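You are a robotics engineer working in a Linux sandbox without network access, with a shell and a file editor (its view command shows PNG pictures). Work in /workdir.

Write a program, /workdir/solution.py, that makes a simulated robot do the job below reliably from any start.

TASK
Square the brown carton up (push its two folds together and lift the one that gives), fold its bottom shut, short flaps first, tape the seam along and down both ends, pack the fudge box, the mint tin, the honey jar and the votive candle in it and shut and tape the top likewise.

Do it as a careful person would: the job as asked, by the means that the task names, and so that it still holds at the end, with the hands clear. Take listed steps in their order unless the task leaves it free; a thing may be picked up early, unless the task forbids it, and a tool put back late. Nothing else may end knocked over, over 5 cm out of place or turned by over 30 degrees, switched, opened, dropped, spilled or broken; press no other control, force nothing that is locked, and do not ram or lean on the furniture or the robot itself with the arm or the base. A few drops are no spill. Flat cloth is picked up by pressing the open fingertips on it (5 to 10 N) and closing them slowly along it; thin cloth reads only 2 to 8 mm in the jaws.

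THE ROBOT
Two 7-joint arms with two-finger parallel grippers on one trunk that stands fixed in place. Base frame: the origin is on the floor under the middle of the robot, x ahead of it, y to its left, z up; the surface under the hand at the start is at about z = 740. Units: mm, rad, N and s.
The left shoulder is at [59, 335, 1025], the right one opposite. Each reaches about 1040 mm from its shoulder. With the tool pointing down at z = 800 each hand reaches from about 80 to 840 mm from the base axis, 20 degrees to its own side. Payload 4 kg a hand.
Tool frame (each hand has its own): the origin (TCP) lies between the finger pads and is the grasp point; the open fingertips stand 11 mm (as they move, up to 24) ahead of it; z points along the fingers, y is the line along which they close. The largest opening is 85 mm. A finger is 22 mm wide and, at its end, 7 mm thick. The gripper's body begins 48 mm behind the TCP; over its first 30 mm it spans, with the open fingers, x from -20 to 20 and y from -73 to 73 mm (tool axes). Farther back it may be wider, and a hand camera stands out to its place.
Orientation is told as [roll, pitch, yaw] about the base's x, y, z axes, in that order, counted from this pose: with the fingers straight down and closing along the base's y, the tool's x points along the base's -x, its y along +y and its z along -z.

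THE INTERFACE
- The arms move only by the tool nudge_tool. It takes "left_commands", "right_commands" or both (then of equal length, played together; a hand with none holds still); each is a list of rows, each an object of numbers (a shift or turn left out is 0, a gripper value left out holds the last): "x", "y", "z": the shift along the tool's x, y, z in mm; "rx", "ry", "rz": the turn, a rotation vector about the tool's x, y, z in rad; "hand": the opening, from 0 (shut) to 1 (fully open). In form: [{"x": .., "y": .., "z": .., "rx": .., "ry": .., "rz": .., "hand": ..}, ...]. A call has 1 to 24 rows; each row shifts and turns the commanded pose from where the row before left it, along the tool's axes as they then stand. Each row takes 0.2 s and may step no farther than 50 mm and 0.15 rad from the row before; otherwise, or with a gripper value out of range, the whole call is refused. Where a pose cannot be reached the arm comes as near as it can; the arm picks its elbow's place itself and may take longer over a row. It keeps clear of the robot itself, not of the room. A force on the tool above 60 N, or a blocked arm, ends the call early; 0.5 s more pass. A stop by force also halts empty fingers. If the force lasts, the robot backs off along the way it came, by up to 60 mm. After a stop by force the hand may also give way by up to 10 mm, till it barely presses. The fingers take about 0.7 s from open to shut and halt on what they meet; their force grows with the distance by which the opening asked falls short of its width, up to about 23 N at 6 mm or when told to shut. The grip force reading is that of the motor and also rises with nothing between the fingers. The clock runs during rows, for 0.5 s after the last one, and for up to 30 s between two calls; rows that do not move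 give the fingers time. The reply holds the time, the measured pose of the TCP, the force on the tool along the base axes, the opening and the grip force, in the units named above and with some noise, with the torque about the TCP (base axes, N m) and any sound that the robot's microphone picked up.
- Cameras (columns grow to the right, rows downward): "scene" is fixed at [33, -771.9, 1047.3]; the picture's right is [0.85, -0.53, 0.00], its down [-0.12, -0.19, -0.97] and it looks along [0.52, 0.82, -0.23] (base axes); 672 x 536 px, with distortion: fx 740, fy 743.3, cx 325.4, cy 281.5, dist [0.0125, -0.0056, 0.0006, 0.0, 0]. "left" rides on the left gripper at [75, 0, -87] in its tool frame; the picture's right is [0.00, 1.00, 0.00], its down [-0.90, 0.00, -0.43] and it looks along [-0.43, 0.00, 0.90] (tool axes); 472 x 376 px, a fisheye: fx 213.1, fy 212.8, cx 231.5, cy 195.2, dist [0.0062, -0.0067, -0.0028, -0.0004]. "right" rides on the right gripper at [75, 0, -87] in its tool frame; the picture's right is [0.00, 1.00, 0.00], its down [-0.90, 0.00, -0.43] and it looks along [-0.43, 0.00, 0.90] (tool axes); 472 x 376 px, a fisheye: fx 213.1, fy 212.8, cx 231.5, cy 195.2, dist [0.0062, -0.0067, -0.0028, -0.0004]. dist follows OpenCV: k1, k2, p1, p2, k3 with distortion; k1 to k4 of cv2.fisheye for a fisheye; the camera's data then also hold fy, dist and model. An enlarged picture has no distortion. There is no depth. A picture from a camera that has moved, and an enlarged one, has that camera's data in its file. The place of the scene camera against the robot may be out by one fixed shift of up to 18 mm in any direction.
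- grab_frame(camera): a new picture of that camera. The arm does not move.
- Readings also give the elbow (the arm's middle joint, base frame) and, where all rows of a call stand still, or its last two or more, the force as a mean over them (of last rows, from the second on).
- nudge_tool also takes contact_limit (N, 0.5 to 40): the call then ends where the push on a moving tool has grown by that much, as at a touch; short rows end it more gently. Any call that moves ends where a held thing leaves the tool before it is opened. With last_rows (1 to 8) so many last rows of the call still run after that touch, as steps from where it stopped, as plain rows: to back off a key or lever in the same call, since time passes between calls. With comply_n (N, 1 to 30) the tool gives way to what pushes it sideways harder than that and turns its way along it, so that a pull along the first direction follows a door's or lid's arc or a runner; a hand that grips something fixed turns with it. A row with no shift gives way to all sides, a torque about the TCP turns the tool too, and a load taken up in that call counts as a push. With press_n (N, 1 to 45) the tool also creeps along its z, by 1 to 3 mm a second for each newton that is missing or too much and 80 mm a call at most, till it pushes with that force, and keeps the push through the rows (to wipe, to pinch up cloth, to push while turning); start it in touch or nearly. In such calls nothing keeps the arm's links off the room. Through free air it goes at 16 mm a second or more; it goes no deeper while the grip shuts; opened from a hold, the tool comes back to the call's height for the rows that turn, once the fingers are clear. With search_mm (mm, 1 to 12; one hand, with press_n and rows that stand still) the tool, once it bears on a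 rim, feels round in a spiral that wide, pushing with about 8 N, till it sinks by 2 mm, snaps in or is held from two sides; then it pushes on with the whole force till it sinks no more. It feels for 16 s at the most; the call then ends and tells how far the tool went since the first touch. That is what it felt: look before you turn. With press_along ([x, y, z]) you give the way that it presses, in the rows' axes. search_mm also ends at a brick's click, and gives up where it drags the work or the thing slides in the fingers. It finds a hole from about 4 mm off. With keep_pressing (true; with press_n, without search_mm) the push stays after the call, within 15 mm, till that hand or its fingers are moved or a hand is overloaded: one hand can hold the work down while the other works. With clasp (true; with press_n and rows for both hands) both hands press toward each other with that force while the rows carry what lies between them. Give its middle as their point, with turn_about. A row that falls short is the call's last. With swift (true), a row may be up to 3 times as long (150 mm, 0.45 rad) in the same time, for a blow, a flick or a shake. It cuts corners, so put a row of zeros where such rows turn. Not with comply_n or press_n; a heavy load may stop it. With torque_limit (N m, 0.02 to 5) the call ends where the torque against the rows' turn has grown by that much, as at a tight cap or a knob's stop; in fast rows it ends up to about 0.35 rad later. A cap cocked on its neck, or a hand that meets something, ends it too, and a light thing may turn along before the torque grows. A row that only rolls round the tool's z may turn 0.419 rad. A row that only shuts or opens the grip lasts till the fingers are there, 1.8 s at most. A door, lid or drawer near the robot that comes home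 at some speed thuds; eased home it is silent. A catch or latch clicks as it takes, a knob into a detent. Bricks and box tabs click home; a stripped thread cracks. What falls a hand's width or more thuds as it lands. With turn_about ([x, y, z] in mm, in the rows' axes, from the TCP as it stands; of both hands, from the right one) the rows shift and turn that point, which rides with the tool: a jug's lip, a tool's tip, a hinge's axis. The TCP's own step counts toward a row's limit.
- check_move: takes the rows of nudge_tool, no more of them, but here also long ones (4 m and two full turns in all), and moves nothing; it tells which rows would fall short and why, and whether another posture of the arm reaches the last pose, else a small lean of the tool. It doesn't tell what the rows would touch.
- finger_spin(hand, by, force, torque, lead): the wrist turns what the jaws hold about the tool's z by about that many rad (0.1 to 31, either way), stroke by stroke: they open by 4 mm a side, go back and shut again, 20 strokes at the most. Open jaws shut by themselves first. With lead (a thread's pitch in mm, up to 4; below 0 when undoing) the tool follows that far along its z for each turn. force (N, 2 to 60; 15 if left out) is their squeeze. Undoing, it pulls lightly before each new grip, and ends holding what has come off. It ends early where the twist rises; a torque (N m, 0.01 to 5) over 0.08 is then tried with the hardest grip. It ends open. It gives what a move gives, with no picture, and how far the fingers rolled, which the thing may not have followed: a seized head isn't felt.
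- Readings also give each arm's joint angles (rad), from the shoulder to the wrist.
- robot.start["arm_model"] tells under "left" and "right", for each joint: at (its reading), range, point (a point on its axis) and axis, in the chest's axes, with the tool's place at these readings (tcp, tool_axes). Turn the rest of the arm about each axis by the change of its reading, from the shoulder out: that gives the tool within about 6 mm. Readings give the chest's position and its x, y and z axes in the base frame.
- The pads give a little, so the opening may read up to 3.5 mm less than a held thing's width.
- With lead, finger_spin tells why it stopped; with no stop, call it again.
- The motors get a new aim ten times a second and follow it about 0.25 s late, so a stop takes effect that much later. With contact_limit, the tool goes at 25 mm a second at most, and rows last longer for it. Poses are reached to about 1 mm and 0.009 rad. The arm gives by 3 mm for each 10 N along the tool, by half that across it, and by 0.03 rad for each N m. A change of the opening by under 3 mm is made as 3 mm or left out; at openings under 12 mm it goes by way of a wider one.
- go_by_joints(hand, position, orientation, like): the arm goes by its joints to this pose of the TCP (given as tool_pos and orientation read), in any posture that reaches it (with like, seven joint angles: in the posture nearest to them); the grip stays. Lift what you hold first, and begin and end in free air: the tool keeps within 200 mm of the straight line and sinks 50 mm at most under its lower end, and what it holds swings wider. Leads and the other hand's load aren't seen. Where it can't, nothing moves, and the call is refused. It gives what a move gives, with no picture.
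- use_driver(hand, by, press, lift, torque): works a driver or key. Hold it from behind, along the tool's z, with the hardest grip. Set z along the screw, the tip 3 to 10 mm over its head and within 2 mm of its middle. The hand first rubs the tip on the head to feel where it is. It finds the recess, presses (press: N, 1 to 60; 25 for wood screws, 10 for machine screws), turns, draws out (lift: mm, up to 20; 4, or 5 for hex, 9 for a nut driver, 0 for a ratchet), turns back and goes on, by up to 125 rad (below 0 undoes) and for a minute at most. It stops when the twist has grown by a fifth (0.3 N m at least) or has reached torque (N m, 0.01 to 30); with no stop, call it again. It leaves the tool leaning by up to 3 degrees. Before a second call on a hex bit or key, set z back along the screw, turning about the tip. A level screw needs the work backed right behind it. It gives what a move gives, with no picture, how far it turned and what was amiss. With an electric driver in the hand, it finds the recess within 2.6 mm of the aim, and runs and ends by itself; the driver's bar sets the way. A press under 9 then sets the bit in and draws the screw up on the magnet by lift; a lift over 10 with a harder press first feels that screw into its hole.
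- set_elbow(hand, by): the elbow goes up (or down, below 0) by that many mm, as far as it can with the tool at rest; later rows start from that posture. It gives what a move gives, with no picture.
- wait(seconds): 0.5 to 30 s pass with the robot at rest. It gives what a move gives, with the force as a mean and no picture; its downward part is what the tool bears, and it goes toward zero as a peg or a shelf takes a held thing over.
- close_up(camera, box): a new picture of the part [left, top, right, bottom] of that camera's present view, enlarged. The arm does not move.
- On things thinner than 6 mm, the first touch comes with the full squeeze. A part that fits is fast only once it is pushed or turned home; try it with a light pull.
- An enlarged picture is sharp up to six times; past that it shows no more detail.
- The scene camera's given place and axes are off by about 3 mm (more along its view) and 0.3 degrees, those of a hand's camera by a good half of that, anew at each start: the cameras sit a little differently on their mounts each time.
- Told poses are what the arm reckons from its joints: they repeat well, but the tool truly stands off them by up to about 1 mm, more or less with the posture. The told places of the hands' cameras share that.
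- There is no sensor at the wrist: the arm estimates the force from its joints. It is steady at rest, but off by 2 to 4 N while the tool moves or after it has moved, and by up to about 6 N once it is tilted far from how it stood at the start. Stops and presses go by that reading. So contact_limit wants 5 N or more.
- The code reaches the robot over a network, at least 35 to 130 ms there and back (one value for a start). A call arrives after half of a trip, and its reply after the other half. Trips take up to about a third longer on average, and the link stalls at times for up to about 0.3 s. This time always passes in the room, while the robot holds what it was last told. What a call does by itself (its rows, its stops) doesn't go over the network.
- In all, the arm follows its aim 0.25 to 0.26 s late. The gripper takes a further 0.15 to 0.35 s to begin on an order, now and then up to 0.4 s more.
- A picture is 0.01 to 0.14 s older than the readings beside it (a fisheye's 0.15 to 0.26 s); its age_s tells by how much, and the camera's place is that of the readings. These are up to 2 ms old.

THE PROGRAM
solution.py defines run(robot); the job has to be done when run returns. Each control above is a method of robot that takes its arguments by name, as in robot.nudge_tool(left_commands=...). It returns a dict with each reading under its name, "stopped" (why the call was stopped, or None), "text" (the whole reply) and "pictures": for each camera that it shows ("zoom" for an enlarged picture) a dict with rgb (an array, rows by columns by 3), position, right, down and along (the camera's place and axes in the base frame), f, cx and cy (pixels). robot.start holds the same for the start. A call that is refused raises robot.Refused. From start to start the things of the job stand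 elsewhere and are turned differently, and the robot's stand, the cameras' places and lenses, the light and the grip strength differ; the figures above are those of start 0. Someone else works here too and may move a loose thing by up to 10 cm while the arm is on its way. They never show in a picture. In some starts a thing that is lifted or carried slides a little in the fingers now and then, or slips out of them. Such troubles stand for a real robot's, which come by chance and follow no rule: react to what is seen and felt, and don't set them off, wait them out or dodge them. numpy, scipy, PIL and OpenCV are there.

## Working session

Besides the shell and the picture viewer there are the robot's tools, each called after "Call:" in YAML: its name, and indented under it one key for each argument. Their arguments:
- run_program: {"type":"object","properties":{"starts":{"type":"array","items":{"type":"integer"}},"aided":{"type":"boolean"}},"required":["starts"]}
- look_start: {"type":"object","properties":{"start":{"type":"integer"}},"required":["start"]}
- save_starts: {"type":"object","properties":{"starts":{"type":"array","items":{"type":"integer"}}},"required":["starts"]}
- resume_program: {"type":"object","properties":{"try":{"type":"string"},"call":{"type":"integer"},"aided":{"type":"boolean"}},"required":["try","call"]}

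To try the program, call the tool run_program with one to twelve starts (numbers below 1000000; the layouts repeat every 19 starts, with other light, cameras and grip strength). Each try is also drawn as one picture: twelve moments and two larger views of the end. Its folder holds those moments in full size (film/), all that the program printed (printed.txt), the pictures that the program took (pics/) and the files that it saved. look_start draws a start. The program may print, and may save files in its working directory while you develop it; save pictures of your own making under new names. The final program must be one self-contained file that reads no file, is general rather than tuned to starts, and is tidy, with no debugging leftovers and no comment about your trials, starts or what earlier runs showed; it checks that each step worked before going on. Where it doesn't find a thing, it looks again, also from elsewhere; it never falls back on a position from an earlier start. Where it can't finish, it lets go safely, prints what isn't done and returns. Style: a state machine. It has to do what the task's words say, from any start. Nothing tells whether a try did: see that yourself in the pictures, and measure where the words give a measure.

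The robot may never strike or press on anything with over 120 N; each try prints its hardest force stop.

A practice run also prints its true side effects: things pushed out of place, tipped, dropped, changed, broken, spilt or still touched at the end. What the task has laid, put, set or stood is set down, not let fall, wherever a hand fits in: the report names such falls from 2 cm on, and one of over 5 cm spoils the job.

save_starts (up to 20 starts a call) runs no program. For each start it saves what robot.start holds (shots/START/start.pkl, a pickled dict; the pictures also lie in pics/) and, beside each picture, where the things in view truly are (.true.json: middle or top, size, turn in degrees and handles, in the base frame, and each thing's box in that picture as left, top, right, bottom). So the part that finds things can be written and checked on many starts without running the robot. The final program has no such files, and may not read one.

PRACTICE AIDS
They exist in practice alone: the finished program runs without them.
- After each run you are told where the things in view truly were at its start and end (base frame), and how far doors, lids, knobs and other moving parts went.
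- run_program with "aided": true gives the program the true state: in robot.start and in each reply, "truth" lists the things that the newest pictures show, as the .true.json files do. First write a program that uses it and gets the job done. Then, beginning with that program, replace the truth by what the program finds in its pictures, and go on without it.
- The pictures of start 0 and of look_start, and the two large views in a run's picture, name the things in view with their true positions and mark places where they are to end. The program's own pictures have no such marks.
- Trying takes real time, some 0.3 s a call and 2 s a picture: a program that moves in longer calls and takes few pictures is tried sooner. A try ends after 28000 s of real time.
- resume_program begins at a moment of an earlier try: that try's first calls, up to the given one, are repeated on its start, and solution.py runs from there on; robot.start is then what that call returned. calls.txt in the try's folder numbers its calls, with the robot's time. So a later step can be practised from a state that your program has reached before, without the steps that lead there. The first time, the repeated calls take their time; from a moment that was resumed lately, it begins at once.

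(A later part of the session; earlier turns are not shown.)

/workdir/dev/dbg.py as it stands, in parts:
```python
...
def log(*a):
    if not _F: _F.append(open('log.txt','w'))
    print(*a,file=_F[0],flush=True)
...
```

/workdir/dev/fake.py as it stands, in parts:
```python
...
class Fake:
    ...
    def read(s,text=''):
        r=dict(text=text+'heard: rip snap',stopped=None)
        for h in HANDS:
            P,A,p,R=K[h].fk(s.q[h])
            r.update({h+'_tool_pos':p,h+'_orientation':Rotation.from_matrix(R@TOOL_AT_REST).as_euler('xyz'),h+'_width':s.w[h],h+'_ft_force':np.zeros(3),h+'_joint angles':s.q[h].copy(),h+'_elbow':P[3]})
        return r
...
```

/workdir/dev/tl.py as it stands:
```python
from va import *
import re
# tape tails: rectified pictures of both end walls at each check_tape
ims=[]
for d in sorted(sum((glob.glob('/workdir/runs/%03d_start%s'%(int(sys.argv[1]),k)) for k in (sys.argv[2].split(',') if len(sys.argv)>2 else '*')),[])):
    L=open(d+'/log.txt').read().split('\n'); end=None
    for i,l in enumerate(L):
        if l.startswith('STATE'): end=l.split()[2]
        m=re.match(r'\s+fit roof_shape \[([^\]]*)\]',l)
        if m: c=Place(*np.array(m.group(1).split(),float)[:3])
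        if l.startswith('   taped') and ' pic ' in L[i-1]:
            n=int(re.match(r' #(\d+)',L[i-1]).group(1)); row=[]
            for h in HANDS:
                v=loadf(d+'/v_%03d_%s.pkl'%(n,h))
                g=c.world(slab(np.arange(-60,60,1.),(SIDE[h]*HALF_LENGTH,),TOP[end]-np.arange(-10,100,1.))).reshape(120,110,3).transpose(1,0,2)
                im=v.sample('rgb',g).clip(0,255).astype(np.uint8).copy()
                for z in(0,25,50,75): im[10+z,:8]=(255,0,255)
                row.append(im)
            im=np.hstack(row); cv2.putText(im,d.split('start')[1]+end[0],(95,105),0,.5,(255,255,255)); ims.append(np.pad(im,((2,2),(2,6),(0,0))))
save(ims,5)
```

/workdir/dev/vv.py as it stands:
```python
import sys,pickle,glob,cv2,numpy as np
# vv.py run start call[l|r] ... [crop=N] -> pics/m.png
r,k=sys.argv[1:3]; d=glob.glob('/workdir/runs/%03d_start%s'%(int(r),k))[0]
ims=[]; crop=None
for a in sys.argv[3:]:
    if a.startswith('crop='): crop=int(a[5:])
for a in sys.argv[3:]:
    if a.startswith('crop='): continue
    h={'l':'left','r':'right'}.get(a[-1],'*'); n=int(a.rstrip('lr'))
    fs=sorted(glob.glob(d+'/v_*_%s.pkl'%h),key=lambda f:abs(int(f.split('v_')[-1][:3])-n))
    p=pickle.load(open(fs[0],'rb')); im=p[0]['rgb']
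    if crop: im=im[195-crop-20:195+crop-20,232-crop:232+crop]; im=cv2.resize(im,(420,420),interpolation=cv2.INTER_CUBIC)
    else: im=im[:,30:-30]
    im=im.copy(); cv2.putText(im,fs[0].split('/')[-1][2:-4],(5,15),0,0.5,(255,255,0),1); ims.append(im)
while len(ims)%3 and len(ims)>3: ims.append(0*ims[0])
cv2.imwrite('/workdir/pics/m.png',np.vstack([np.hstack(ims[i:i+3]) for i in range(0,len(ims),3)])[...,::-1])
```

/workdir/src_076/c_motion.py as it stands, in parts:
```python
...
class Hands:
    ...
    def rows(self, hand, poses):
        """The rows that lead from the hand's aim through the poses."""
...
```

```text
truly, at the end (base frame, mm): brown carton middle [522.0, -193.0, 792.0], turned -88.0 degrees; green tape gun middle [532.0, -511.0, 769.0], turned 36.0 degrees; brown carton right top flap middle [446.0, -272.0, 839.0], turned to 90.6 degrees (shut 90.0, open 0.0); brown carton left top flap middle [445.0, -125.0, 838.0], turned to 92.1 degrees (shut 90.0, open 0.0); brown carton right wall middle [449.0, -310.0, 792.0], turned to 87.5 degrees (shut 90.0, open 0.0); brown carton left wall middle [442.0, -87.0, 792.0], turned to 87.5 degrees (shut 90.0, open 0.0); brown carton back top flap middle [407.0, -203.0, 843.0], turned to 90.2 degrees (shut 90.0, open 0.0); brown carton front top flap middle [484.0, -194.0, 843.0], turned to 90.4 degrees (shut 90.0, open 0.0); brown carton back wall middle [369.0, -204.0, 792.0], turned to 92.5 degrees (shut 90.0, open 0.0)
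truly, parts that move: brown carton back top flap turns from 90 (shut) to 0 (open) degrees: 0 at the start, 0 to 90.4 on the way, 90.2 at the end; brown carton back wall turns from 90 (shut) to 0 (open) degrees: 178 at the start, 45 to 178 on the way, 92.5 at the end; brown carton right top flap turns from 90 (shut) to 0 (open) degrees: -0 at the start, -0 to 150.5 on the way, 90.6 at the end; brown carton right wall turns from 90 (shut) to 0 (open) degrees: 2 at the start, 2 to 135 on the way, 87.5 at the end; brown carton front top flap turns from 90 (shut) to 0 (open) degrees: 0 at the start, 0 to 90.4 on the way, 90.4 at the end; brown carton back bottom flap turns from 90 (shut) to 0 (open) degrees: 0 at the start, 0 to 90.4 on the way, 90 at the end; brown carton left top flap turns from 90 (shut) to 0 (open) degrees: 0 at the start, 0 to 153 on the way, 92.1 at the end; brown carton right bottom flap turns from 90 (shut) to 0 (open) degrees: -0 at the start, -0 to 154 on the way, 89.7 at the end
The carton is packed and taped.

start 115: the program ran to its end; ended at 656 s after 362 calls; force stops 0; side effects: none; picture: runs/078_start115/film.png
truly, at the start (base frame, mm): brown carton middle [387.0, -66.0, 742.0], turned -114.0 degrees; fudge box middle [497.0, 124.0, 755.0], turned 94.0 degrees; brown carton inside top [347.0, -48.0, 818.0], turned -114.0 degrees; mint tin middle [487.0, 236.0, 752.0], turned 107.0 degrees; honey jar middle [610.0, 76.0, 761.0], turned 104.0 degrees; votive candle middle [394.0, 161.0, 759.0], turned -100.0 degrees; brown carton back top flap middle [408.0, -239.0, 751.0], turned to 0.0 degrees (shut 90.0, open 0.0); brown carton front top flap middle [469.0, -102.0, 742.0], turned to 0.0 degrees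 (shut 90.0, open 0.0); brown carton left top flap middle [479.0, -69.0, 748.0], turned to 0.0 degrees (shut 90.0, open 0.0); brown carton back wall middle [326.0, -203.0, 751.0], turned to 178.0 degrees (shut 90.0, open 0.0); leaflet middle [761.0, -134.0, 873.0], turned -90.0 degrees; brown carton left wall middle [402.0, -34.0, 748.0], turned to 2.0 degrees (shut 90.0, open 0.0); brown carton back bottom flap middle [245.0, -167.0, 751.0], turned to 0.0 degrees (shut 90.0, open 0.0); brown carton right bottom flap middle [235.0, -201.0, 744.0], turned to -0.0 degrees (shut 90.0, open 0.0); brown carton front bottom flap middle [306.0, -30.0, 742.0], turned to 0.0 degrees (shut 90.0, open 0.0); green tape gun middle [423.0, -517.0, 769.0], turned 9.0 degrees
truly, at the end (base frame, mm): brown carton middle [518.0, -190.0, 792.0], turned -89.0 degrees; green tape gun middle [426.0, -523.0, 769.0], turned 8.0 degrees; brown carton right top flap middle [442.0, -269.0, 839.0], turned to 90.7 degrees (shut 90.0, open 0.0); brown carton right wall middle [444.0, -307.0, 792.0], turned to 87.5 degrees (shut 90.0, open 0.0); brown carton left top flap middle [441.0, -121.0, 838.0], turned to 91.7 degrees (shut 90.0, open 0.0); brown carton left wall middle [438.0, -83.0, 792.0], turned to 87.5 degrees (shut 90.0, open 0.0); brown carton back top flap middle [403.0, -199.0, 843.0], turned to 90.2 degrees (shut 90.0, open 0.0); brown carton front top flap middle [480.0, -191.0, 843.0], turned to 90.3 degrees (shut 90.0, open 0.0); brown carton back wall middle [365.0, -200.0, 792.0], turned to 92.5 degrees (shut 90.0, open 0.0)
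truly, parts that move: brown carton back top flap turns from 90 (shut) to 0 (open) degrees: 0 at the start, 0 to 90.4 on the way, 90.2 at the end; brown carton front top flap turns from 90 (shut) to 0 (open) degrees: 0 at the start, 0 to 90.4 on the way, 90.3 at the end; brown carton left top flap turns from 90 (shut) to 0 (open) degrees: 0 at the start, 0 to 152.4 on the way, 91.7 at the end; brown carton back wall turns from 90 (shut) to 0 (open) degrees: 178 at the start, 45 to 178 on the way, 92.5 at the end; brown carton left wall turns from 90 (shut) to 0 (open) degrees: 2 at the start, 2 to 135 on the way, 87.5 at the end; brown carton back bottom flap turns from 90 (shut) to 0 (open) degrees: 0 at the start, 0 to 90.4 on the way, 90 at the end; brown carton right bottom flap turns from 90 (shut) to 0 (open) degrees: -0 at the start, -0 to 153.8 on the way, 89.7 at the end; brown carton front bottom flap turns from 90 (shut) to 0 (open) degrees: 0 at the start, 0 to 90.4 on the way, 90 at the end
The carton is packed and taped.

start 116: the program ran to its end; ended at 718 s after 379 calls; force stops 0; side effects: none; picture: runs/078_start116/film.png
truly, at the start (base frame, mm): brown carton middle [543.0, -250.0, 742.0], turned -78.0 degrees; fudge box middle [636.0, 7.0, 755.0], turned -19.0 degrees; brown carton inside top [499.0, -260.0, 818.0], turned -78.0 degrees; mint tin middle [429.0, 149.0, 752.0], turned -140.0 degrees; honey jar middle [517.0, -81.0, 761.0], turned -180.0 degrees; votive candle middle [418.0, -17.0, 759.0], turned 120.0 degrees; brown carton back bottom flap middle [487.0, -415.0, 751.0], turned to 0.0 degrees (shut 90.0, open 0.0); brown carton back wall middle [574.0, -397.0, 751.0], turned to 178.0 degrees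 (shut 90.0, open 0.0); brown carton right bottom flap middle [498.0, -449.0, 744.0], turned to -0.0 degrees (shut 90.0, open 0.0); brown carton right wall middle [581.0, -432.0, 744.0], turned to 2.0 degrees (shut 90.0, open 0.0); brown carton front bottom flap middle [456.0, -269.0, 742.0], turned to 0.0 degrees (shut 90.0, open 0.0); brown carton left bottom flap middle [453.0, -234.0, 748.0], turned to 0.0 degrees (shut 90.0, open 0.0); brown carton back top flap middle [661.0, -379.0, 751.0], turned to 0.0 degrees (shut 90.0, open 0.0); brown carton left wall middle [536.0, -216.0, 748.0], turned to 2.0 degrees (shut 90.0, open 0.0); brown carton right top flap middle [664.0, -414.0, 744.0], turned to -0.0 degrees (shut 90.0, open 0.0); brown carton front top flap middle [630.0, -232.0, 742.0], turned to 0.0 degrees (shut 90.0, open 0.0)
truly, at the end (base frame, mm): brown carton middle [505.0, -276.0, 792.0], turned -90.0 degrees; green tape gun middle [470.0, -653.0, 769.0], turned -3.0 degrees; brown carton right top flap middle [427.0, -353.0, 839.0], turned to 90.6 degrees (shut 90.0, open 0.0); brown carton right wall middle [429.0, -391.0, 792.0], turned to 87.4 degrees (shut 90.0, open 0.0); brown carton left top flap middle [430.0, -206.0, 837.0], turned to 92.9 degrees (shut 90.0, open 0.0); brown carton left wall middle [428.0, -168.0, 792.0], turned to 87.4 degrees (shut 90.0, open 0.0); brown carton back top flap middle [390.0, -283.0, 843.0], turned to 90.2 degrees (shut 90.0, open 0.0); brown carton front top flap middle [467.0, -276.0, 843.0], turned to 90.4 degrees (shut 90.0, open 0.0); brown carton back wall middle [352.0, -283.0, 792.0], turned to 92.5 degrees (shut 90.0, open 0.0)
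truly, parts that move: brown carton back bottom flap turns from 90 (shut) to 0 (open) degrees: 0 at the start, 0 to 90.4 on the way, 90 at the end; brown carton back wall turns from 90 (shut) to 0 (open) degrees: 178 at the start, 45 to 178 on the way, 92.5 at the end; brown carton right bottom flap turns from 90 (shut) to 0 (open) degrees: -0 at the start, -0 to 154 on the way, 89.7 at the end; brown carton right wall turns from 90 (shut) to 0 (open) degrees: 2 at the start, 2 to 135 on the way, 87.4 at the end; brown carton front bottom flap turns from 90 (shut) to 0 (open) degrees: 0 at the start, 0 to 90.4 on the way, 90 at the end; brown carton left bottom flap turns from 90 (shut) to 0 (open) degrees: 0 at the start, 0 to 150.6 on the way, 89.7 at the end; brown carton back top flap turns from 90 (shut) to 0 (open) degrees: 0 at the start, 0 to 90.4 on the way, 90.2 at the end; brown carton left wall turns from 90 (shut) to 0 (open) degrees: 2 at the start, 2 to 135 on the way, 87.4 at the end
pack (top): the votive candle has been moved
The carton is packed and taped.

start 117: the program ran to its end; ended at 710 s after 374 calls; force stops 0; side effects: none; picture: runs/078_start117/film.png
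truly, at the start (base frame, mm): brown carton middle [392.0, -99.0, 742.0], turned -86.0 degrees; fudge box middle [490.0, 198.0, 755.0], turned 110.0 degrees; brown carton inside top [348.0, -103.0, 818.0], turned -86.0 degrees; mint tin middle [384.0, 156.0, 752.0], turned -149.0 degrees; honey jar middle [376.0, 245.0, 761.0], turned 41.0 degrees; votive candle middle [620.0, 64.0, 759.0], turned -145.0 degrees; brown carton back top flap middle [492.0, -242.0, 751.0], turned to 0.0 degrees (shut 90.0, open 0.0); brown carton front top flap middle [481.0, -93.0, 742.0], turned to 0.0 degrees (shut 90.0, open 0.0); brown carton left top flap middle [474.0, -58.0, 748.0], turned to 0.0 degrees (shut 90.0, open 0.0); brown carton right top flap middle [491.0, -277.0, 744.0], turned to -0.0 degrees (shut 90.0, open 0.0); brown carton back wall middle [403.0, -249.0, 751.0], turned to 178.0 degrees (shut 90.0, open 0.0); brown carton left wall middle [389.0, -64.0, 748.0], turned to 2.0 degrees (shut 90.0, open 0.0); brown carton right wall middle [406.0, -284.0, 744.0], turned to 2.0 degrees (shut 90.0, open 0.0); brown carton back bottom flap middle [315.0, -256.0, 751.0], turned to 0.0 degrees (shut 90.0, open 0.0); leaflet middle [817.0, -114.0, 873.0], turned -91.0 degrees; brown carton front bottom flap middle [303.0, -106.0, 742.0], turned to 0.0 degrees (shut 90.0, open 0.0)
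truly, at the end (base frame, mm): brown carton middle [518.0, -192.0, 792.0], turned -88.0 degrees; brown carton right top flap middle [441.0, -271.0, 839.0], turned to 90.5 degrees (shut 90.0, open 0.0); green tape gun middle [569.0, -507.0, 769.0], turned 3.0 degrees; brown carton left top flap middle [440.0, -124.0, 837.0], turned to 92.7 degrees (shut 90.0, open 0.0); brown carton right wall middle [444.0, -310.0, 792.0], turned to 87.4 degrees (shut 90.0, open 0.0); brown carton left wall middle [438.0, -86.0, 792.0], turned to 87.4 degrees (shut 90.0, open 0.0); brown carton back top flap middle [402.0, -202.0, 843.0], turned to 90.2 degrees (shut 90.0, open 0.0); brown carton front top flap middle [479.0, -193.0, 843.0], turned to 90.4 degrees (shut 90.0, open 0.0); brown carton back wall middle [364.0, -203.0, 792.0], turned to 92.6 degrees (shut 90.0, open 0.0)
truly, parts that move: brown carton back top flap turns from 90 (shut) to 0 (open) degrees: 0 at the start, 0 to 90.3 on the way, 90.2 at the end; brown carton front top flap turns from 90 (shut) to 0 (open) degrees: 0 at the start, 0 to 90.4 on the way, 90.4 at the end; brown carton left top flap turns from 90 (shut) to 0 (open) degrees: 0 at the start, 0 to 154 on the way, 92.7 at the end; brown carton right top flap turns from 90 (shut) to 0 (open) degrees: -0 at the start, -0 to 149.2 on the way, 90.5 at the end; brown carton back wall turns from 90 (shut) to 0 (open) degrees: 178 at the start, 45 to 178 on the way, 92.6 at the end; brown carton left wall turns from 90 (shut) to 0 (open) degrees: 2 at the start, 2 to 135 on the way, 87.4 at the end; brown carton right wall turns from 90 (shut) to 0 (open) degrees: 2 at the start, 2 to 135 on the way, 87.4 at the end; brown carton back bottom flap turns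 from 90 (shut) to 0 (open) degrees: 0 at the start, 0 to 90.4 on the way, 90 at the end
The carton is packed and taped.

start 118: the program ran to its end; ended at 752 s after 385 calls; force stops 0; side effects: none; picture: runs/078_start118/film.png
truly, at the start (base frame, mm): brown carton middle [374.0, -35.0, 742.0], turned -92.0 degrees; fudge box middle [603.0, 212.0, 755.0], turned 156.0 degrees; brown carton inside top [330.0, -33.0, 818.0], turned -92.0 degrees; mint tin middle [361.0, 170.0, 752.0], turned -12.0 degrees; honey jar middle [269.0, 194.0, 761.0], turned -107.0 degrees; votive candle middle [381.0, 281.0, 759.0], turned 18.0 degrees; leaflet middle [671.0, -88.0, 873.0], turned -92.0 degrees; brown carton left top flap middle [460.0, -3.0, 748.0], turned to 0.0 degrees (shut 90.0, open 0.0); brown carton front top flap middle [463.0, -38.0, 742.0], turned to 0.0 degrees (shut 90.0, open 0.0); brown carton back top flap middle [458.0, -188.0, 751.0], turned to 0.0 degrees (shut 90.0, open 0.0); brown carton left wall middle [375.0, 0.0, 748.0], turned to 2.0 degrees (shut 90.0, open 0.0); brown carton back wall middle [369.0, -185.0, 751.0], turned to 178.0 degrees (shut 90.0, open 0.0); brown carton left bottom flap middle [291.0, 3.0, 748.0], turned to 0.0 degrees (shut 90.0, open 0.0); brown carton front bottom flap middle [286.0, -32.0, 742.0], turned to 0.0 degrees (shut 90.0, open 0.0); brown carton back bottom flap middle [281.0, -182.0, 751.0], turned to 0.0 degrees (shut 90.0, open 0.0); green tape gun middle [415.0, -397.0, 769.0], turned -4.0 degrees
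truly, at the end (base frame, mm): brown carton middle [465.0, -154.0, 792.0], turned -89.0 degrees; green tape gun middle [422.0, -400.0, 769.0], turned -4.0 degrees; brown carton right top flap middle [388.0, -233.0, 839.0], turned to 90.6 degrees (shut 90.0, open 0.0); brown carton left top flap middle [388.0, -85.0, 838.0], turned to 91.1 degrees (shut 90.0, open 0.0); brown carton right wall middle [391.0, -271.0, 792.0], turned to 87.5 degrees (shut 90.0, open 0.0); brown carton left wall middle [385.0, -47.0, 792.0], turned to 87.5 degrees (shut 90.0, open 0.0); brown carton back top flap middle [350.0, -163.0, 843.0], turned to 90.2 degrees (shut 90.0, open 0.0); brown carton front top flap middle [427.0, -155.0, 843.0], turned to 90.3 degrees (shut 90.0, open 0.0)
truly, parts that move: brown carton left top flap turns from 90 (shut) to 0 (open) degrees: 0 at the start, 0 to 151.5 on the way, 91.1 at the end; brown carton front top flap turns from 90 (shut) to 0 (open) degrees: 0 at the start, -0.4 to 90.4 on the way, 90.3 at the end; brown carton back top flap turns from 90 (shut) to 0 (open) degrees: 0 at the start, 0 to 90.4 on the way, 90.2 at the end; brown carton left wall turns from 90 (shut) to 0 (open) degrees: 2 at the start, 2 to 135 on the way, 87.5 at the end; brown carton back wall turns from 90 (shut) to 0 (open) degrees: 178 at the start, 45 to 178 on the way, 92.5 at the end; brown carton left bottom flap turns from 90 (shut) to 0 (open) degrees: 0 at the start, 0 to 150.4 on the way, 89.7 at the end; brown carton front bottom flap turns from 90 (shut) to 0 (open) degrees: 0 at the start, 0 to 90.4 on the way, 90 at the end; brown carton back bottom flap turns from 90 (shut) to 0 (open) degrees: 0 at the start, 0 to 90.4 on the way, 90 at the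 end
The carton is packed and taped.

start 119: the program ran to its end; ended at 890 s after 452 calls; force stops 0; side effects: none; picture: runs/078_start119/film.png
truly, at the start (base frame, mm): brown carton middle [417.0, -267.0, 742.0], turned -86.0 degrees; fudge box middle [464.0, -42.0, 755.0], turned 66.0 degrees; brown carton inside top [372.0, -270.0, 818.0], turned -86.0 degrees; mint tin middle [452.0, 122.0, 752.0], turned -136.0 degrees; honey jar middle [294.0, -90.0, 761.0], turned 102.0 degrees; votive candle middle [295.0, 16.0, 759.0], turned 15.0 degrees; brown carton back wall middle [427.0, -417.0, 751.0], turned to 178.0 degrees (shut 90.0, open 0.0); brown carton back top flap middle [516.0, -411.0, 751.0], turned to 0.0 degrees (shut 90.0, open 0.0); brown carton right wall middle [430.0, -452.0, 744.0], turned to 2.0 degrees (shut 90.0, open 0.0); brown carton right top flap middle [514.0, -446.0, 744.0], turned to -0.0 degrees (shut 90.0, open 0.0); brown carton back bottom flap middle [339.0, -423.0, 751.0], turned to 0.0 degrees (shut 90.0, open 0.0); brown carton right bottom flap middle [345.0, -458.0, 744.0], turned to -0.0 degrees (shut 90.0, open 0.0); brown carton front top flap middle [505.0, -261.0, 742.0], turned to 0.0 degrees (shut 90.0, open 0.0); green tape gun middle [454.0, -636.0, 769.0], turned 5.0 degrees; brown carton left wall middle [414.0, -232.0, 748.0], turned to 2.0 degrees (shut 90.0, open 0.0); brown carton left top flap middle [499.0, -226.0, 748.0], turned to 0.0 degrees (shut 90.0, open 0.0)
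truly, at the end (base frame, mm): brown carton middle [530.0, -242.0, 792.0], turned -88.0 degrees; green tape gun middle [456.0, -632.0, 769.0], turned 5.0 degrees; brown carton left top flap middle [453.0, -174.0, 839.0], turned to 90.5 degrees (shut 90.0, open 0.0); brown carton right top flap middle [455.0, -322.0, 839.0], turned to 90.7 degrees (shut 90.0, open 0.0); brown carton left wall middle [450.0, -136.0, 792.0], turned to 87.5 degrees (shut 90.0, open 0.0); brown carton right wall middle [457.0, -360.0, 792.0], turned to 87.5 degrees (shut 90.0, open 0.0); brown carton back top flap middle [415.0, -253.0, 843.0], turned to 90.2 degrees (shut 90.0, open 0.0); brown carton front top flap middle [492.0, -244.0, 843.0], turned to 90.3 degrees (shut 90.0, open 0.0)
truly, parts that move: brown carton back wall turns from 90 (shut) to 0 (open) degrees: 178 at the start, 45 to 178 on the way, 92.5 at the end; brown carton back top flap turns from 90 (shut) to 0 (open) degrees: 0 at the start, 0 to 90.4 on the way, 90.2 at the end; brown carton right wall turns from 90 (shut) to 0 (open) degrees: 2 at the start, 2 to 135 on the way, 87.5 at the end; brown carton right top flap turns from 90 (shut) to 0 (open) degrees: -0 at the start, -0 to 150.7 on the way, 90.7 at the end; brown carton back bottom flap turns from 90 (shut) to 0 (open) degrees: 0 at the start, 0 to 90.4 on the way, 90 at the end; brown carton right bottom flap turns from 90 (shut) to 0 (open) degrees: -0 at the start, -0 to 152.3 on the way, 89.7 at the end; brown carton front top flap turns from 90 (shut) to 0 (open) degrees: 0 at the start, 0 to 90.4 on the way, 90.3 at the end; brown carton left wall turns from 90 (shut) to 0 (open) degrees: 2 at the start, 2 to 135 on the way, 87.5 at the end
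check_tape (top): the tape does not lie on the left end
The carton is packed and taped.
```

```bash
cd /workdir/dev && python3 tl.py 78; grep -E "STATE|SETBACK|taped" ../runs/078_start119/log.txt | tail -22 | cut -c1-150; awk '/STATE tape top/{c++} c==1' ../runs/078_start119/log.txt | grep -E "lay_tape|roll|bear|TXT" | cut -c1-200 | head -70
```

```text
STATE turn_over bottom call 152 carton [ 453.4 -250.4    4.5] station [ 450. -250.    0.]
STATE check_open top call 172 carton [ 450. -250.    0.] station [ 450. -250.    0.]
STATE pack top call 175 carton [ 454.4 -251.3   -0.1] station [ 450. -250.    0.]
STATE pack top call 200 carton [ 447.2 -247.1    0.7] station [ 450. -250.    0.]
STATE pack top call 225 carton [ 450.2 -250.     0.9] station [ 450. -250.    0.]
STATE pack top call 250 carton [ 447.3 -247.     0.6] station [ 450. -250.    0.]
STATE pack top call 275 carton [ 454.6 -249.9    0.8] station [ 450. -250.    0.]
STATE fold_short top call 275 carton [ 454.6 -249.9    0.8] station [ 450. -250.    0.]
STATE fold_long top call 286 carton [ 454.4 -249.8    0.9] station [ 450. -250.    0.]
STATE spot_gun top call 300 carton [ 454.5 -249.3    2.1] station [ 450. -250.    0.]
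STATE tape top call 304 carton [ 454.5 -249.3    2.1] station [ 450. -250.    0.]
STATE check_tape top call 364 carton [ 450.1 -244.5    2.4] station [ 450. -250.    0.]
   taped 1.00
   taped 0.00
SETBACK Setback('the tape does not lie on the left end')
STATE spot_gun top call 377 carton [ 454.8 -249.1    2.5] station [ 450. -250.    0.]
STATE tape top call 381 carton [ 454.8 -249.1    2.5] station [ 450. -250.    0.]
STATE check_tape top call 442 carton [ 450.6 -245.3    2.6] station [ 450. -250.    0.]
   taped 1.00
   taped 1.00
   taped 1.00
STATE finish top call 451 carton [ 455.  -249.1    2.3] station [ 450. -250.    0.]
 #327 t646 lay_tape:1583  L F[0 0 -1] e[1 0 1] g75 q[0.6 0.9 -0.7 1.0 0.4 1.1 0.4] E[338 157 1289] R F[-1 0 1] e[1 -0 -0] g22 q[-1.5 1.0 -0.6 1.6 -0.6 1.1 1.1] E[69 -687 1248] 
 #328 t651 lay_tape:1586  L F[-1 3 16] e[0 -1 11] g26 q[0.6 1.0 -0.7 1.2 0.5 0.9 0.4] E[353 150 1268] 
 #329 t652 lay_tape:1590  R F[-1 -0 0] e[-1 -0 0] g22 q[-1.5 1.0 -0.6 1.7 -0.7 1.1 1.2] E[67 -681 1257] 
 #330 t653 lay_tape:1591  R F[0 -7 2] e[-1 -6 0] g22 q[-1.5 1.0 -0.6 1.7 -0.7 1.0 1.2] E[63 -676 1265]  
    TXT heard: rip
 #331 t655 lay_tape:1593  R F[0 -5 -3] e[-1 -4 -0] g22 q[-1.6 0.9 -0.7 1.7 -0.7 1.1 1.1] E[60 -654 1293]  
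    TXT heard: rip
 #332 t659 lay_tape:1597  R F[-0 0 -1] e[-1 1 0] g22 q[-1.6 0.2 -0.9 2.1 -0.9 0.9 1.3] E[46 -415 1437]  
    TXT heard: rip
 #333 t660 lay_tape:1599  R F[-1 -1 5] e[-1 0 2] g22 q[-1.6 0.2 -0.9 2.1 -0.9 0.9 1.3] E[46 -422 1435]  
    TXT heard: rip
 #334 t660 lay_tape:1599  R F[-1 -0 8] e[-1 0 2] g22 q[-1.6 0.2 -0.9 2.1 -0.9 0.9 1.3] E[46 -428 1434] 
 #335 t662 lay_tape:1600  R F[0 -1 10] e[-1 -1 3] g22 q[-1.7 0.0 -0.9 2.2 -1.0 0.9 1.3] E[51 -342 1445]  
    TXT heard: rip
 #336 t665 lay_tape:1601  L F[1 1 2] e[0 1 -0] g0 q[0.1 1.4 -1.3 0.9 0.3 1.2 1.5] E[475 318 1093] 
 #337 t667 lay_tape:1602  L F[1 2 1] e[-0 0 -0] g0 q[0.0 1.6 -1.6 1.0 0.6 1.2 1.3] E[481 326 1036] 
 #338 t668 lay_tape:1603  R F[-0 0 10] e[-1 -0 2] g22 q[-1.7 0.0 -0.9 2.2 -1.0 0.9 1.3] E[51 -343 1445]  
    TXT right hand out of reach, approached as far as the arm can: row 1
 #339 t669 lay_tape:1604  L F[-1 5 16] e[-0 0 11] g0 q[0.0 1.6 -1.6 1.0 0.6 1.2 1.3] E[481 328 1026] 
 #340 t671 lay_tape:1606  R F[-1 -1 10] e[-1 -1 4] g22 q[-1.6 -0.3 -0.9 2.3 -1.2 1.0 1.3] E[58 -202 1426]  
    TXT heard: rip
 #341 t673 lay_tape:1608  R F[-0 0 9] e[-1 -0 4] g22 q[-1.0 -0.2 -0.4 2.3 -1.1 0.7 1.1] E[10 -271 1438]  
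    TXT right hand out of reach, approached as far as the arm can: row 1
 #342 t674 lay_tape:1608  R F[-0 0 9] e[-1 -0 4] g22 q[-1.0 -0.2 -0.4 2.3 -1.1 0.7 1.1] E[10 -271 1438]  
    TXT right hand out of reach, approached as far as the arm can: row 1
 #343 t676 lay_tape:1606  R F[1 -1 10] e[-0 -0 5] g22 q[-0.9 -0.3 -0.6 2.3 -1.0 0.6 0.9] E[-23 -235 1426]  
    TXT heard: rip
 #344 t677 lay_tape:1608  R F[1 -1 10] e[-0 0 5] g22 q[-0.7 -0.3 -0.5 2.3 -0.9 0.5 0.8] E[-31 -265 1431]  
    TXT right hand out of reach, approached as far as the arm can: row 1
 #345 t679 lay_tape:1610  R F[2 -1 10] e[0 0 5] g22 q[-0.8 -0.4 -0.8 2.2 -0.7 0.5 0.4] E[-54 -218 1414]  
    TXT heard: rip
 #346 t681 lay_tape:1611  R F[1 -1 10] e[0 1 5] g22 q[-0.5 -0.3 -0.7 2.2 -0.3 0.4 0.0] E[-48 -276 1428]  
    TXT right hand out of reach, approached as far as the arm can: row 1
 #347 t682 lay_tape:1611  R F[0 -1 11] e[0 2 5] g22 q[-0.3 -0.2 -0.5 2.2 -0.0 0.4 -0.3] E[-41 -309 1433]  
    TXT right hand out of reach, approached as far as the arm can: row 1
 #348 t686 lay_tape:1610  R F[4 2 -1] e[-1 1 -1] g22 q[-1.2 -0.6 -1.8 1.8 0.3 0.8 -0.7] E[-38 -115 1373]  
    TXT heard: rip
 #349 t688 lay_tape:1611  R F[3 2 -2] e[-1 1 -0] g22 q[-1.6 -0.3 -2.5 1.8 0.8 1.0 -1.1] E[45 -188 1421]  
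    TXT right hand out of reach, approached as far as the arm can: row 1
 #350 t689 lay_tape:1611  R F[2 1 -1] e[-1 1 -0] g22 q[-1.8 -0.3 -2.8 1.8 0.8 1.1 -1.2] E[70 -204 1426]  
    TXT right hand out of reach, approached as far as the arm can: row 1
 #351 t692 lay_tape:1612  R F[3 -2 -0] e[-1 2 0] g22 q[-1.6 -0.8 -2.6 1.4 0.7 1.3 -1.0] E[51 -28 1318] 
 #352 t694 lay_tape:1615  R F[2 3 -1] e[-2 3 -0] g22 q[-1.6 -0.8 -2.5 1.5 0.7 1.2 -1.0] E[47 -15 1304] 
 #353 t695 lay_tape:1618  R F[3 3 0] e[-2 3 0] g22 q[-1.6 -0.9 -2.6 1.5 0.7 1.2 -1.1] E[50 -7 1294] 
 #354 t698 lay_tape:1619  R F[2 1 -2] e[-1 1 -0] g22 q[-1.6 -0.5 -2.5 1.8 0.7 0.9 -1.2] E[40 -126 1393] 
 #355 t699 lay_tape:1620  R F[1 0 0] e[-1 1 -0] g22 q[-1.6 -0.5 -2.5 1.7 0.7 1.0 -1.1] E[43 -116 1387] 
 #356 t703 lay_tape:1621  R F[0 0 -1] e[0 2 0] g22 q[-1.7 0.9 -2.3 1.9 0.9 1.2 -0.7] E[9 -640 1305]  
    TXT heard: snap
 #357 t704 lay_tape:1622  L F[1 1 1] e[-1 0 1] g0 q[0.0 1.5 -1.6 0.9 0.6 1.3 1.3] E[479 323 1065] 
```

View /workdir/runs/078_start119/film.png

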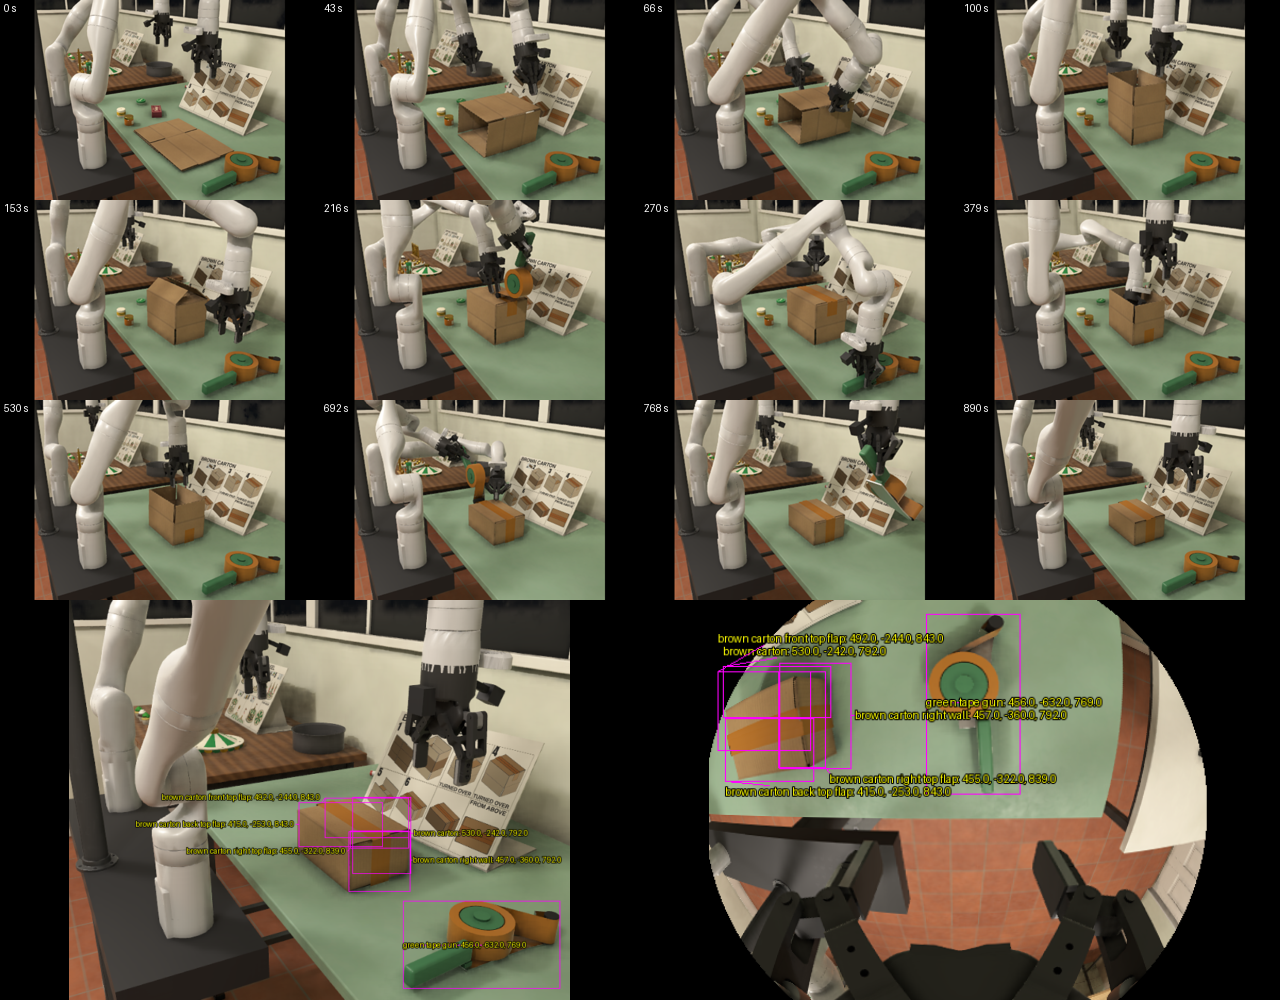

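```bash
cd /workdir/dev && L=../runs/078_start119/log.txt; grep -E "held_gun" $L; echo; awk '/STATE tape bottom/{c++} /STATE check_tape/{if(c==1)c++} c==1' $L | grep -E "lay_tape|TXT heard" | cut -c1-100 | tail -24; echo; awk '/STATE tape top/{c++} c==2' $L | grep -E "lay_tape|TXT heard" | cut -c1-100 | tail -26; cat tl.py; python3 vv.py 78 119 322l 372l 399l 450l
```

```text
   fit held_gun_shape [-60.2  17.9  64.6  46.9] s0.65 d [0.5 0.8 0.5 0.2]
   fit held_gun_shape [-61.   17.9  65.1  47. ] s0.70 d [0.5 0.8 0.5 0.1]
   fit held_gun_shape [-62.9  18.1  64.2  46.2] s0.67 d [0.5 0.8 0.5 0.1]

    TXT heard: rip
 #116 t229 lay_tape:1608  R F[0 -2 9] e[-1 -1 4] g22 q[-0.6 -0.2 -0.1 2.1 -0.8 0.9 0.8] E[-22 -285 1
 #117 t230 lay_tape:1608  R F[0 -2 9] e[-1 -1 4] g22 q[-0.6 -0.2 -0.1 2.1 -0.8 0.9 0.8] E[-22 -285 1
 #118 t231 lay_tape:1606  R F[0 -3 11] e[-0 -1 5] g22 q[-0.5 -0.3 -0.3 2.1 -0.7 0.8 0.6] E[-54 -269 
    TXT heard: rip
 #119 t232 lay_tape:1608  R F[0 -3 10] e[-0 -1 5] g22 q[-0.5 -0.3 -0.3 2.1 -0.7 0.8 0.6] E[-54 -269 
 #120 t234 lay_tape:1610  R F[1 -2 12] e[-0 -2 5] g22 q[-0.6 -0.4 -0.6 2.0 -0.5 0.7 0.3] E[-76 -240 
    TXT heard: rip
 #121 t236 lay_tape:1611  R F[1 -2 11] e[-1 -0 6] g22 q[0.0 -0.3 -0.2 2.0 -0.0 0.6 -0.2] E[-66 -337 
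 #122 t237 lay_tape:1611  R F[1 -2 11] e[-1 -0 6] g22 q[0.0 -0.3 -0.2 2.0 -0.0 0.6 -0.2] E[-66 -337 
 #123 t240 lay_tape:1610  R F[2 -1 -1] e[-1 0 -1] g22 q[0.3 0.4 -1.1 1.7 1.1 1.6 -1.3] E[197 -297 14
    TXT heard: rip
 #124 t242 lay_tape:1611  R F[2 -1 -0] e[-2 -0 -1] g22 q[0.6 0.2 -0.7 1.7 1.0 1.4 -1.2] E[141 -284 1
 #125 t243 lay_tape:1611  R F[2 -1 -0] e[-1 0 -1] g22 q[0.6 0.2 -0.7 1.7 1.0 1.4 -1.2] E[141 -284 14
 #126 t245 lay_tape:1612  R F[4 -2 -1] e[-1 0 -1] g22 q[1.0 0.7 -0.5 1.4 1.2 1.8 -1.2] E[201 -115 13
 #127 t248 lay_tape:1615  R F[3 4 0] e[-1 2 -0] g22 q[1.0 0.7 -0.5 1.5 1.2 1.8 -1.3] E[207 -108 1351
    TXT heard: rip
 #128 t249 lay_tape:1618  R F[2 2 -1] e[-2 2 -1] g22 q[1.0 0.7 -0.5 1.5 1.2 1.8 -1.3] E[211 -99 1343
    TXT heard: rip
 #129 t252 lay_tape:1619  R F[2 -2 -0] e[-1 -0 -1] g22 q[0.8 0.3 -0.6 1.7 1.1 1.4 -1.4] E[167 -238 1
 #130 t253 lay_tape:1620  R F[2 -2 -2] e[-1 0 -1] g22 q[0.8 0.4 -0.6 1.6 1.1 1.5 -1.4] E[174 -217 14
 #131 t256 lay_tape:1621  R F[1 0 -2] e[-1 -0 -0] g22 q[0.6 -0.3 0.8 1.7 -0.1 1.1 0.3] E[-50 -413 14
    TXT heard: snap
 #132 t257 lay_tape:1622  L F[-1 0 -1] e[2 0 1] g0 q[0.1 1.5 -1.9 0.9 0.8 1.4 1.0] E[478 321 1072] 

 #416 t822 lay_tape:1604  L F[-3 4 17] e[-0 1 11] g0 q[0.0 1.6 -1.6 1.0 0.6 1.2 1.4] E[481 331 1029]
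 #417 t824 lay_tape:1606  R F[1 -3 10] e[-1 -1 3] g22 q[-1.8 -0.4 -1.0 2.3 -1.3 1.1 1.4] E[88 -171 1
    TXT heard: rip
 #418 t826 lay_tape:1608  R F[-0 -2 11] e[-1 -1 3] g22 q[-1.2 -0.2 -0.6 2.3 -1.1 0.8 1.2] E[24 -248 
 #419 t827 lay_tape:1608  R F[-0 -2 11] e[-1 -1 3] g22 q[-1.2 -0.2 -0.6 2.3 -1.1 0.8 1.2] E[24 -248 
 #420 t828 lay_tape:1606  R F[2 -1 13] e[-1 -1 4] g22 q[-1.2 -0.4 -0.8 2.3 -1.1 0.7 1.0] E[-7 -191 1
    TXT heard: rip
 #421 t830 lay_tape:1608  R F[2 -0 11] e[-1 -0 4] g22 q[-0.7 -0.3 -0.4 2.3 -0.9 0.5 0.8] E[-32 -267 
 #422 t831 lay_tape:1608  R F[2 -0 11] e[-1 -0 4] g22 q[-0.7 -0.3 -0.4 2.3 -0.9 0.5 0.8] E[-32 -267 
 #423 t833 lay_tape:1610  R F[2 -1 12] e[-0 -1 4] g22 q[-0.8 -0.4 -0.8 2.2 -0.7 0.5 0.4] E[-55 -219 
    TXT heard: rip
 #424 t835 lay_tape:1611  R F[0 -1 12] e[-0 -0 5] g22 q[-0.5 -0.3 -0.7 2.2 -0.3 0.4 0.0] E[-50 -277 
 #425 t836 lay_tape:1611  R F[1 -1 12] e[-0 0 5] g22 q[-0.2 -0.2 -0.5 2.2 -0.0 0.4 -0.3] E[-43 -310 
 #426 t840 lay_tape:1610  R F[2 -2 1] e[-1 1 -1] g22 q[-1.2 -0.6 -1.8 1.8 0.2 0.8 -0.7] E[-45 -113 1
    TXT heard: rip
 #427 t842 lay_tape:1611  R F[3 -0 1] e[-1 1 -1] g22 q[-1.7 -0.3 -2.6 1.8 0.8 1.0 -1.2] E[55 -197 14
 #428 t843 lay_tape:1611  R F[3 -0 1] e[-1 1 -1] g22 q[-1.7 -0.3 -2.6 1.8 0.8 1.0 -1.2] E[55 -197 14
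 #429 t846 lay_tape:1612  R F[4 -1 2] e[-0 0 -1] g22 q[-1.6 -0.8 -2.6 1.4 0.7 1.3 -1.0] E[50 -30 132
 #430 t848 lay_tape:1615  R F[2 3 1] e[-1 4 1] g22 q[-1.6 -0.8 -2.6 1.5 0.7 1.2 -1.0] E[51 -19 1309]
 #431 t849 lay_tape:1618  R F[3 3 2] e[-1 4 -0] g22 q[-1.6 -0.9 -2.6 1.5 0.7 1.2 -1.1] E[50 -8 1296]
    TXT heard: rip
 #432 t852 lay_tape:1619  R F[2 -1 2] e[-1 1 -0] g22 q[-1.6 -0.5 -2.5 1.8 0.7 0.9 -1.2] E[40 -129 13
 #433 t853 lay_tape:1620  R F[2 -1 0] e[-1 1 -1] g22 q[-1.6 -0.5 -2.5 1.7 0.7 1.0 -1.2] E[43 -119 13
 #434 t856 lay_tape:1621  R F[0 -0 1] e[-1 -0 -0] g22 q[-1.7 0.9 -2.3 1.9 0.9 1.2 -0.7] E[6 -641 130
    TXT heard: snap
 #435 t857 lay_tape:1622  L F[0 1 -1] e[-0 1 -0] g0 q[0.0 1.5 -1.6 0.9 0.6 1.3 1.3] E[479 326 1069] 
from va import *
import re
# tape tails: rectified pictures of both end walls at each check_tape
ims=[]
for d in sorted(sum((glob.glob('/workdir/runs/%03d_start%s'%(int(sys.argv[1]),k)) for k in (sys.argv[2].split(',') if len(sys.argv)>2 else '*')),[])):
    L=open(d+'/log.txt').read().split('\n'); end=None
    for i,l in enumerate(L):
        if l.startswith('STATE'): end=l.split()[2]
        m=re.match(r'\s+fit roof_shape \[([^\]]*)\]',l)
        if m: c=Place(*np.array(m.group(1).split(),float)[:3])
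        if l.startswith('   taped') and ' pic ' in L[i-1]:
            n=int(re.match(r' #(\d+)',L[i-1]).group(1)); row=[]
            for h in HANDS:
                v=loadf(d+'/v_%03d_%s.pkl'%(n,h))
                g=c.world(slab(np.arange(-60,60,1.),(SIDE[h]*HALF_LENGTH,),TOP[end]-np.arange(-10,100,1.))).reshape(120,110,3).transpose(1,0,2)
                im=v.sample('rgb',g).clip(0,255).astype(np.uint8).copy()
                for z in(0,25,50,75): im[10+z,:8]=(255,0,255)
                row.append(im)
            im=np.hstack(row); cv2.putText(im,d.split('start')[1]+end[0],(95,105),0,.5,(255,255,255)); ims.append(np.pad(im,((2,2),(2,6),(0,0))))
save(ims,5)
```

View /workdir/pics/m.png

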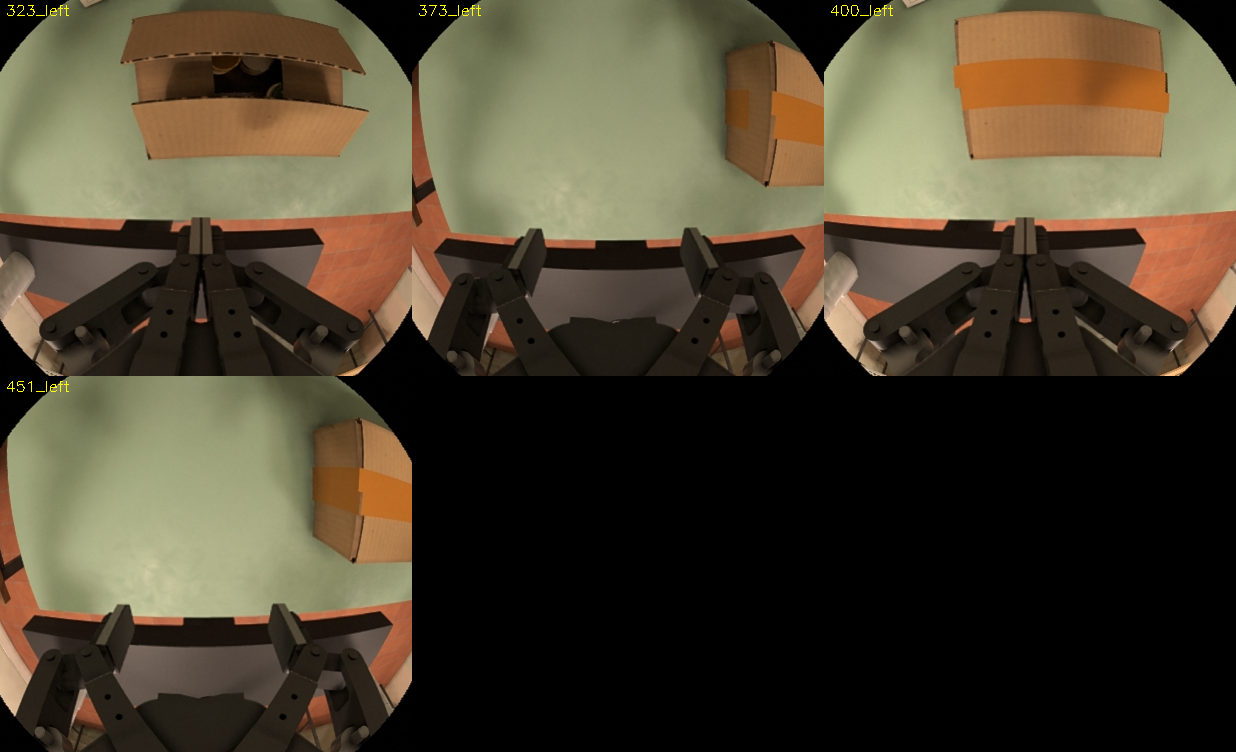

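```bash
cd /workdir/dev && cat > fw.py <<'E'
import re,glob,sys
for f in sorted(sum((glob.glob('/workdir/runs/%03d_start*/log.txt'%int(r)) for r in sys.argv[1:]),[])):
    L=open(f).read().split('\n'); rows=[]
    for i,l in enumerate(L):
        if l.startswith('STATE'): end=l.split()[2][0]
        m=re.match(r' #\d+ t\d+ lay_tape:(\d+)\s+R F\[(\S+) (\S+) (\S+)\] e\[(\S+) (\S+) (\S+)\]',l)
        if m: rows.append((int(m[1]),int(m[3]),int(m[6]),'rip' in L[i+1]))
        if 'TXT heard: snap' in l and rows:
            ns=sorted({r[0] for r in rows}); first=[r for r in rows if ns[2]<=r[0]<=ns[2]+2]
            last=[r for r in rows if ns[-1]-9<=r[0]<=ns[-1]-2]
            s=lambda R:' '.join('%d/%d%s'%(r[1],r[2],'r' if r[3] else '') for r in R)
            print(f.split('start')[1][:-8]+end,s(first),'|',s(last)); rows=[]
E
python3 fw.py 76 78 | column -c 160
```

```text
bash: column: command not found
Traceback (most recent call last):
  File "/workdir/dev/fw.py", line 9, in <module>
    ns=sorted({r[0] for r in rows}); first=[r for r in rows if ns[2]<=r[0]<=ns[2]+2]
                                                               ~~^^^
IndexError: list index out of range
Exception ignored on flushing sys.stdout:
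BrokenPipeError: [Errno 32] Broken pipe
```

```bash
cd /workdir/dev && sed -i "s/if 'TXT heard: snap' in l and rows:/if 'TXT heard: snap' in l and len(rows)>12:/" fw.py && python3 fw.py 76 78 | paste - - 
```

```text
100b -6/-4r | 2/-1 6/3r 5/3r 1/0	100t -7/-4r | 0/-1 5/4r 5/4r 3/0
101b -7/-4r | -4/0r -4/1 -3/1r -2/1 -2/1 -6/1 1/4r 2/4 5/6	102b -5/-5r | -2/0 4/3r 5/3r 0/-1
102t -8/-5r | -1/-1 6/4r 5/5r 0/-1	103b -7/-5r | 2/1 9/5r 8/4r 2/1
103t -6/-3r | -1/1r 1/2 1/2 0/0r 3/1 4/1 2/0 10/5r	104b -5/-4r | 0/0 6/5r 8/5r 0/0
104t -8/-4r | -1/1r 0/2 1/2r 1/1 1/1 0/0 9/6r	105b -3/-4r | 1/0 6/2r 5/3 3/1
105t -5/-3r | -1/1 3/3r 4/3r 1/1	106b -7/-5r | -2/0 4/2r 5/3r 0/0
106t -6/-5r | 1/1 3/4r 6/4r 0/1	107b -7/-4r | 1/0 5/3r 5/3r 2/1
107t -7/-6r | -2/0r -1/1 -1/1 -1/0r -1/0 -1/0 3/2 6/6r	93b -5/-5r | 0/-1 7/3r 6/4r 0/-1
93t -8/-5r | 0/1r 0/2 1/0r 2/1 2/1 2/1 7/5r	96b -3/-5r | 2/-1 6/3r 5/2r 2/0
96t -4/-4r | 1/-1r 0/0 0/0 2/1r 4/0 4/0 2/0 5/3r	98b -8/-5r | -2/0r -3/0 0/1 -2/0r 0/0 -2/0 2/2r 4/3r
98t -6/-4r | 1/0 4/4r 3/4r -1/0	99b -5/-4r | 0/0 6/3r 6/3r 1/0
99t -7/-4r | -1/1 6/5r 6/4r 1/0	108b -5/-5r | -2/0r -2/0 0/0r -1/0 3/0 7/5r
108t -7/-4r | 1/0 6/6r 6/6r 0/0	109b -5/-4r | -2/-1 2/2r 3/1 3/2 2/3 1/0
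109t -5/-3r | -2/0r -1/2 -2/2 0/1r 2/2 2/2 -1/0 3/3r	110b -6/-5r | -2/0 4/5r 6/5r -2/0
110t -6/-5r | -3/0r -2/1 -3/-1r -3/-1 -3/0 5/5r	111b -8/-4r | -6/-1r -5/0 -2/0r 2/2 0/0 0/1 -3/0 2/4r 4/5r
111t -4/-4r | -4/0 4/5r 4/4r -1/1	112b -8/-4r | -4/0 4/4r 4/4r -2/-1
112t -6/-5r | -2/0r -1/1 -1/1 0/0r 0/0 -1/0 6/5r	113b -6/-4r | -3/-1 4/3r 3/3r -2/-1
113t -5/-4r | 0/0 6/5r 4/5r 0/0	114b -6/-4r | 0/0 3/3r 4/2r -2/0
114t -6/-4r | -1/0 6/3r 5/3r 1/-1	115b -8/-8 -7/-6r | 3/-1 10/4r 6/3r 2/-1
115t -7/-6r | -1/-3r -1/-2 -1/-2 3/-2r 3/-2 2/-2 1/-2 10/4r	116b -7/-4r | -3/0 2/5r 4/5 2/5r -3/-1
116t -5/-5r | -3/-1 6/4r 4/3r 0/-1	117b -5/-4r | -1/0 3/3 4/3r 2/1
117t -10/-5r | -4/0 2/2 5/4r 2/3r -1/-1	118b -4/-4r | 2/-1 9/3r 8/2r 1/0
118t -5/-7 -5/-5r | 1/-1r 1/-1 3/0r 3/0 3/0 4/0 8/4r	119b -7/-5r | -2/0 4/2r 2/2r -2/0
119t -5/-4r | -2/2 3/3 3/3 1/1	119t -5/-4r | -1/0 3/4 3/4r -1/1
```

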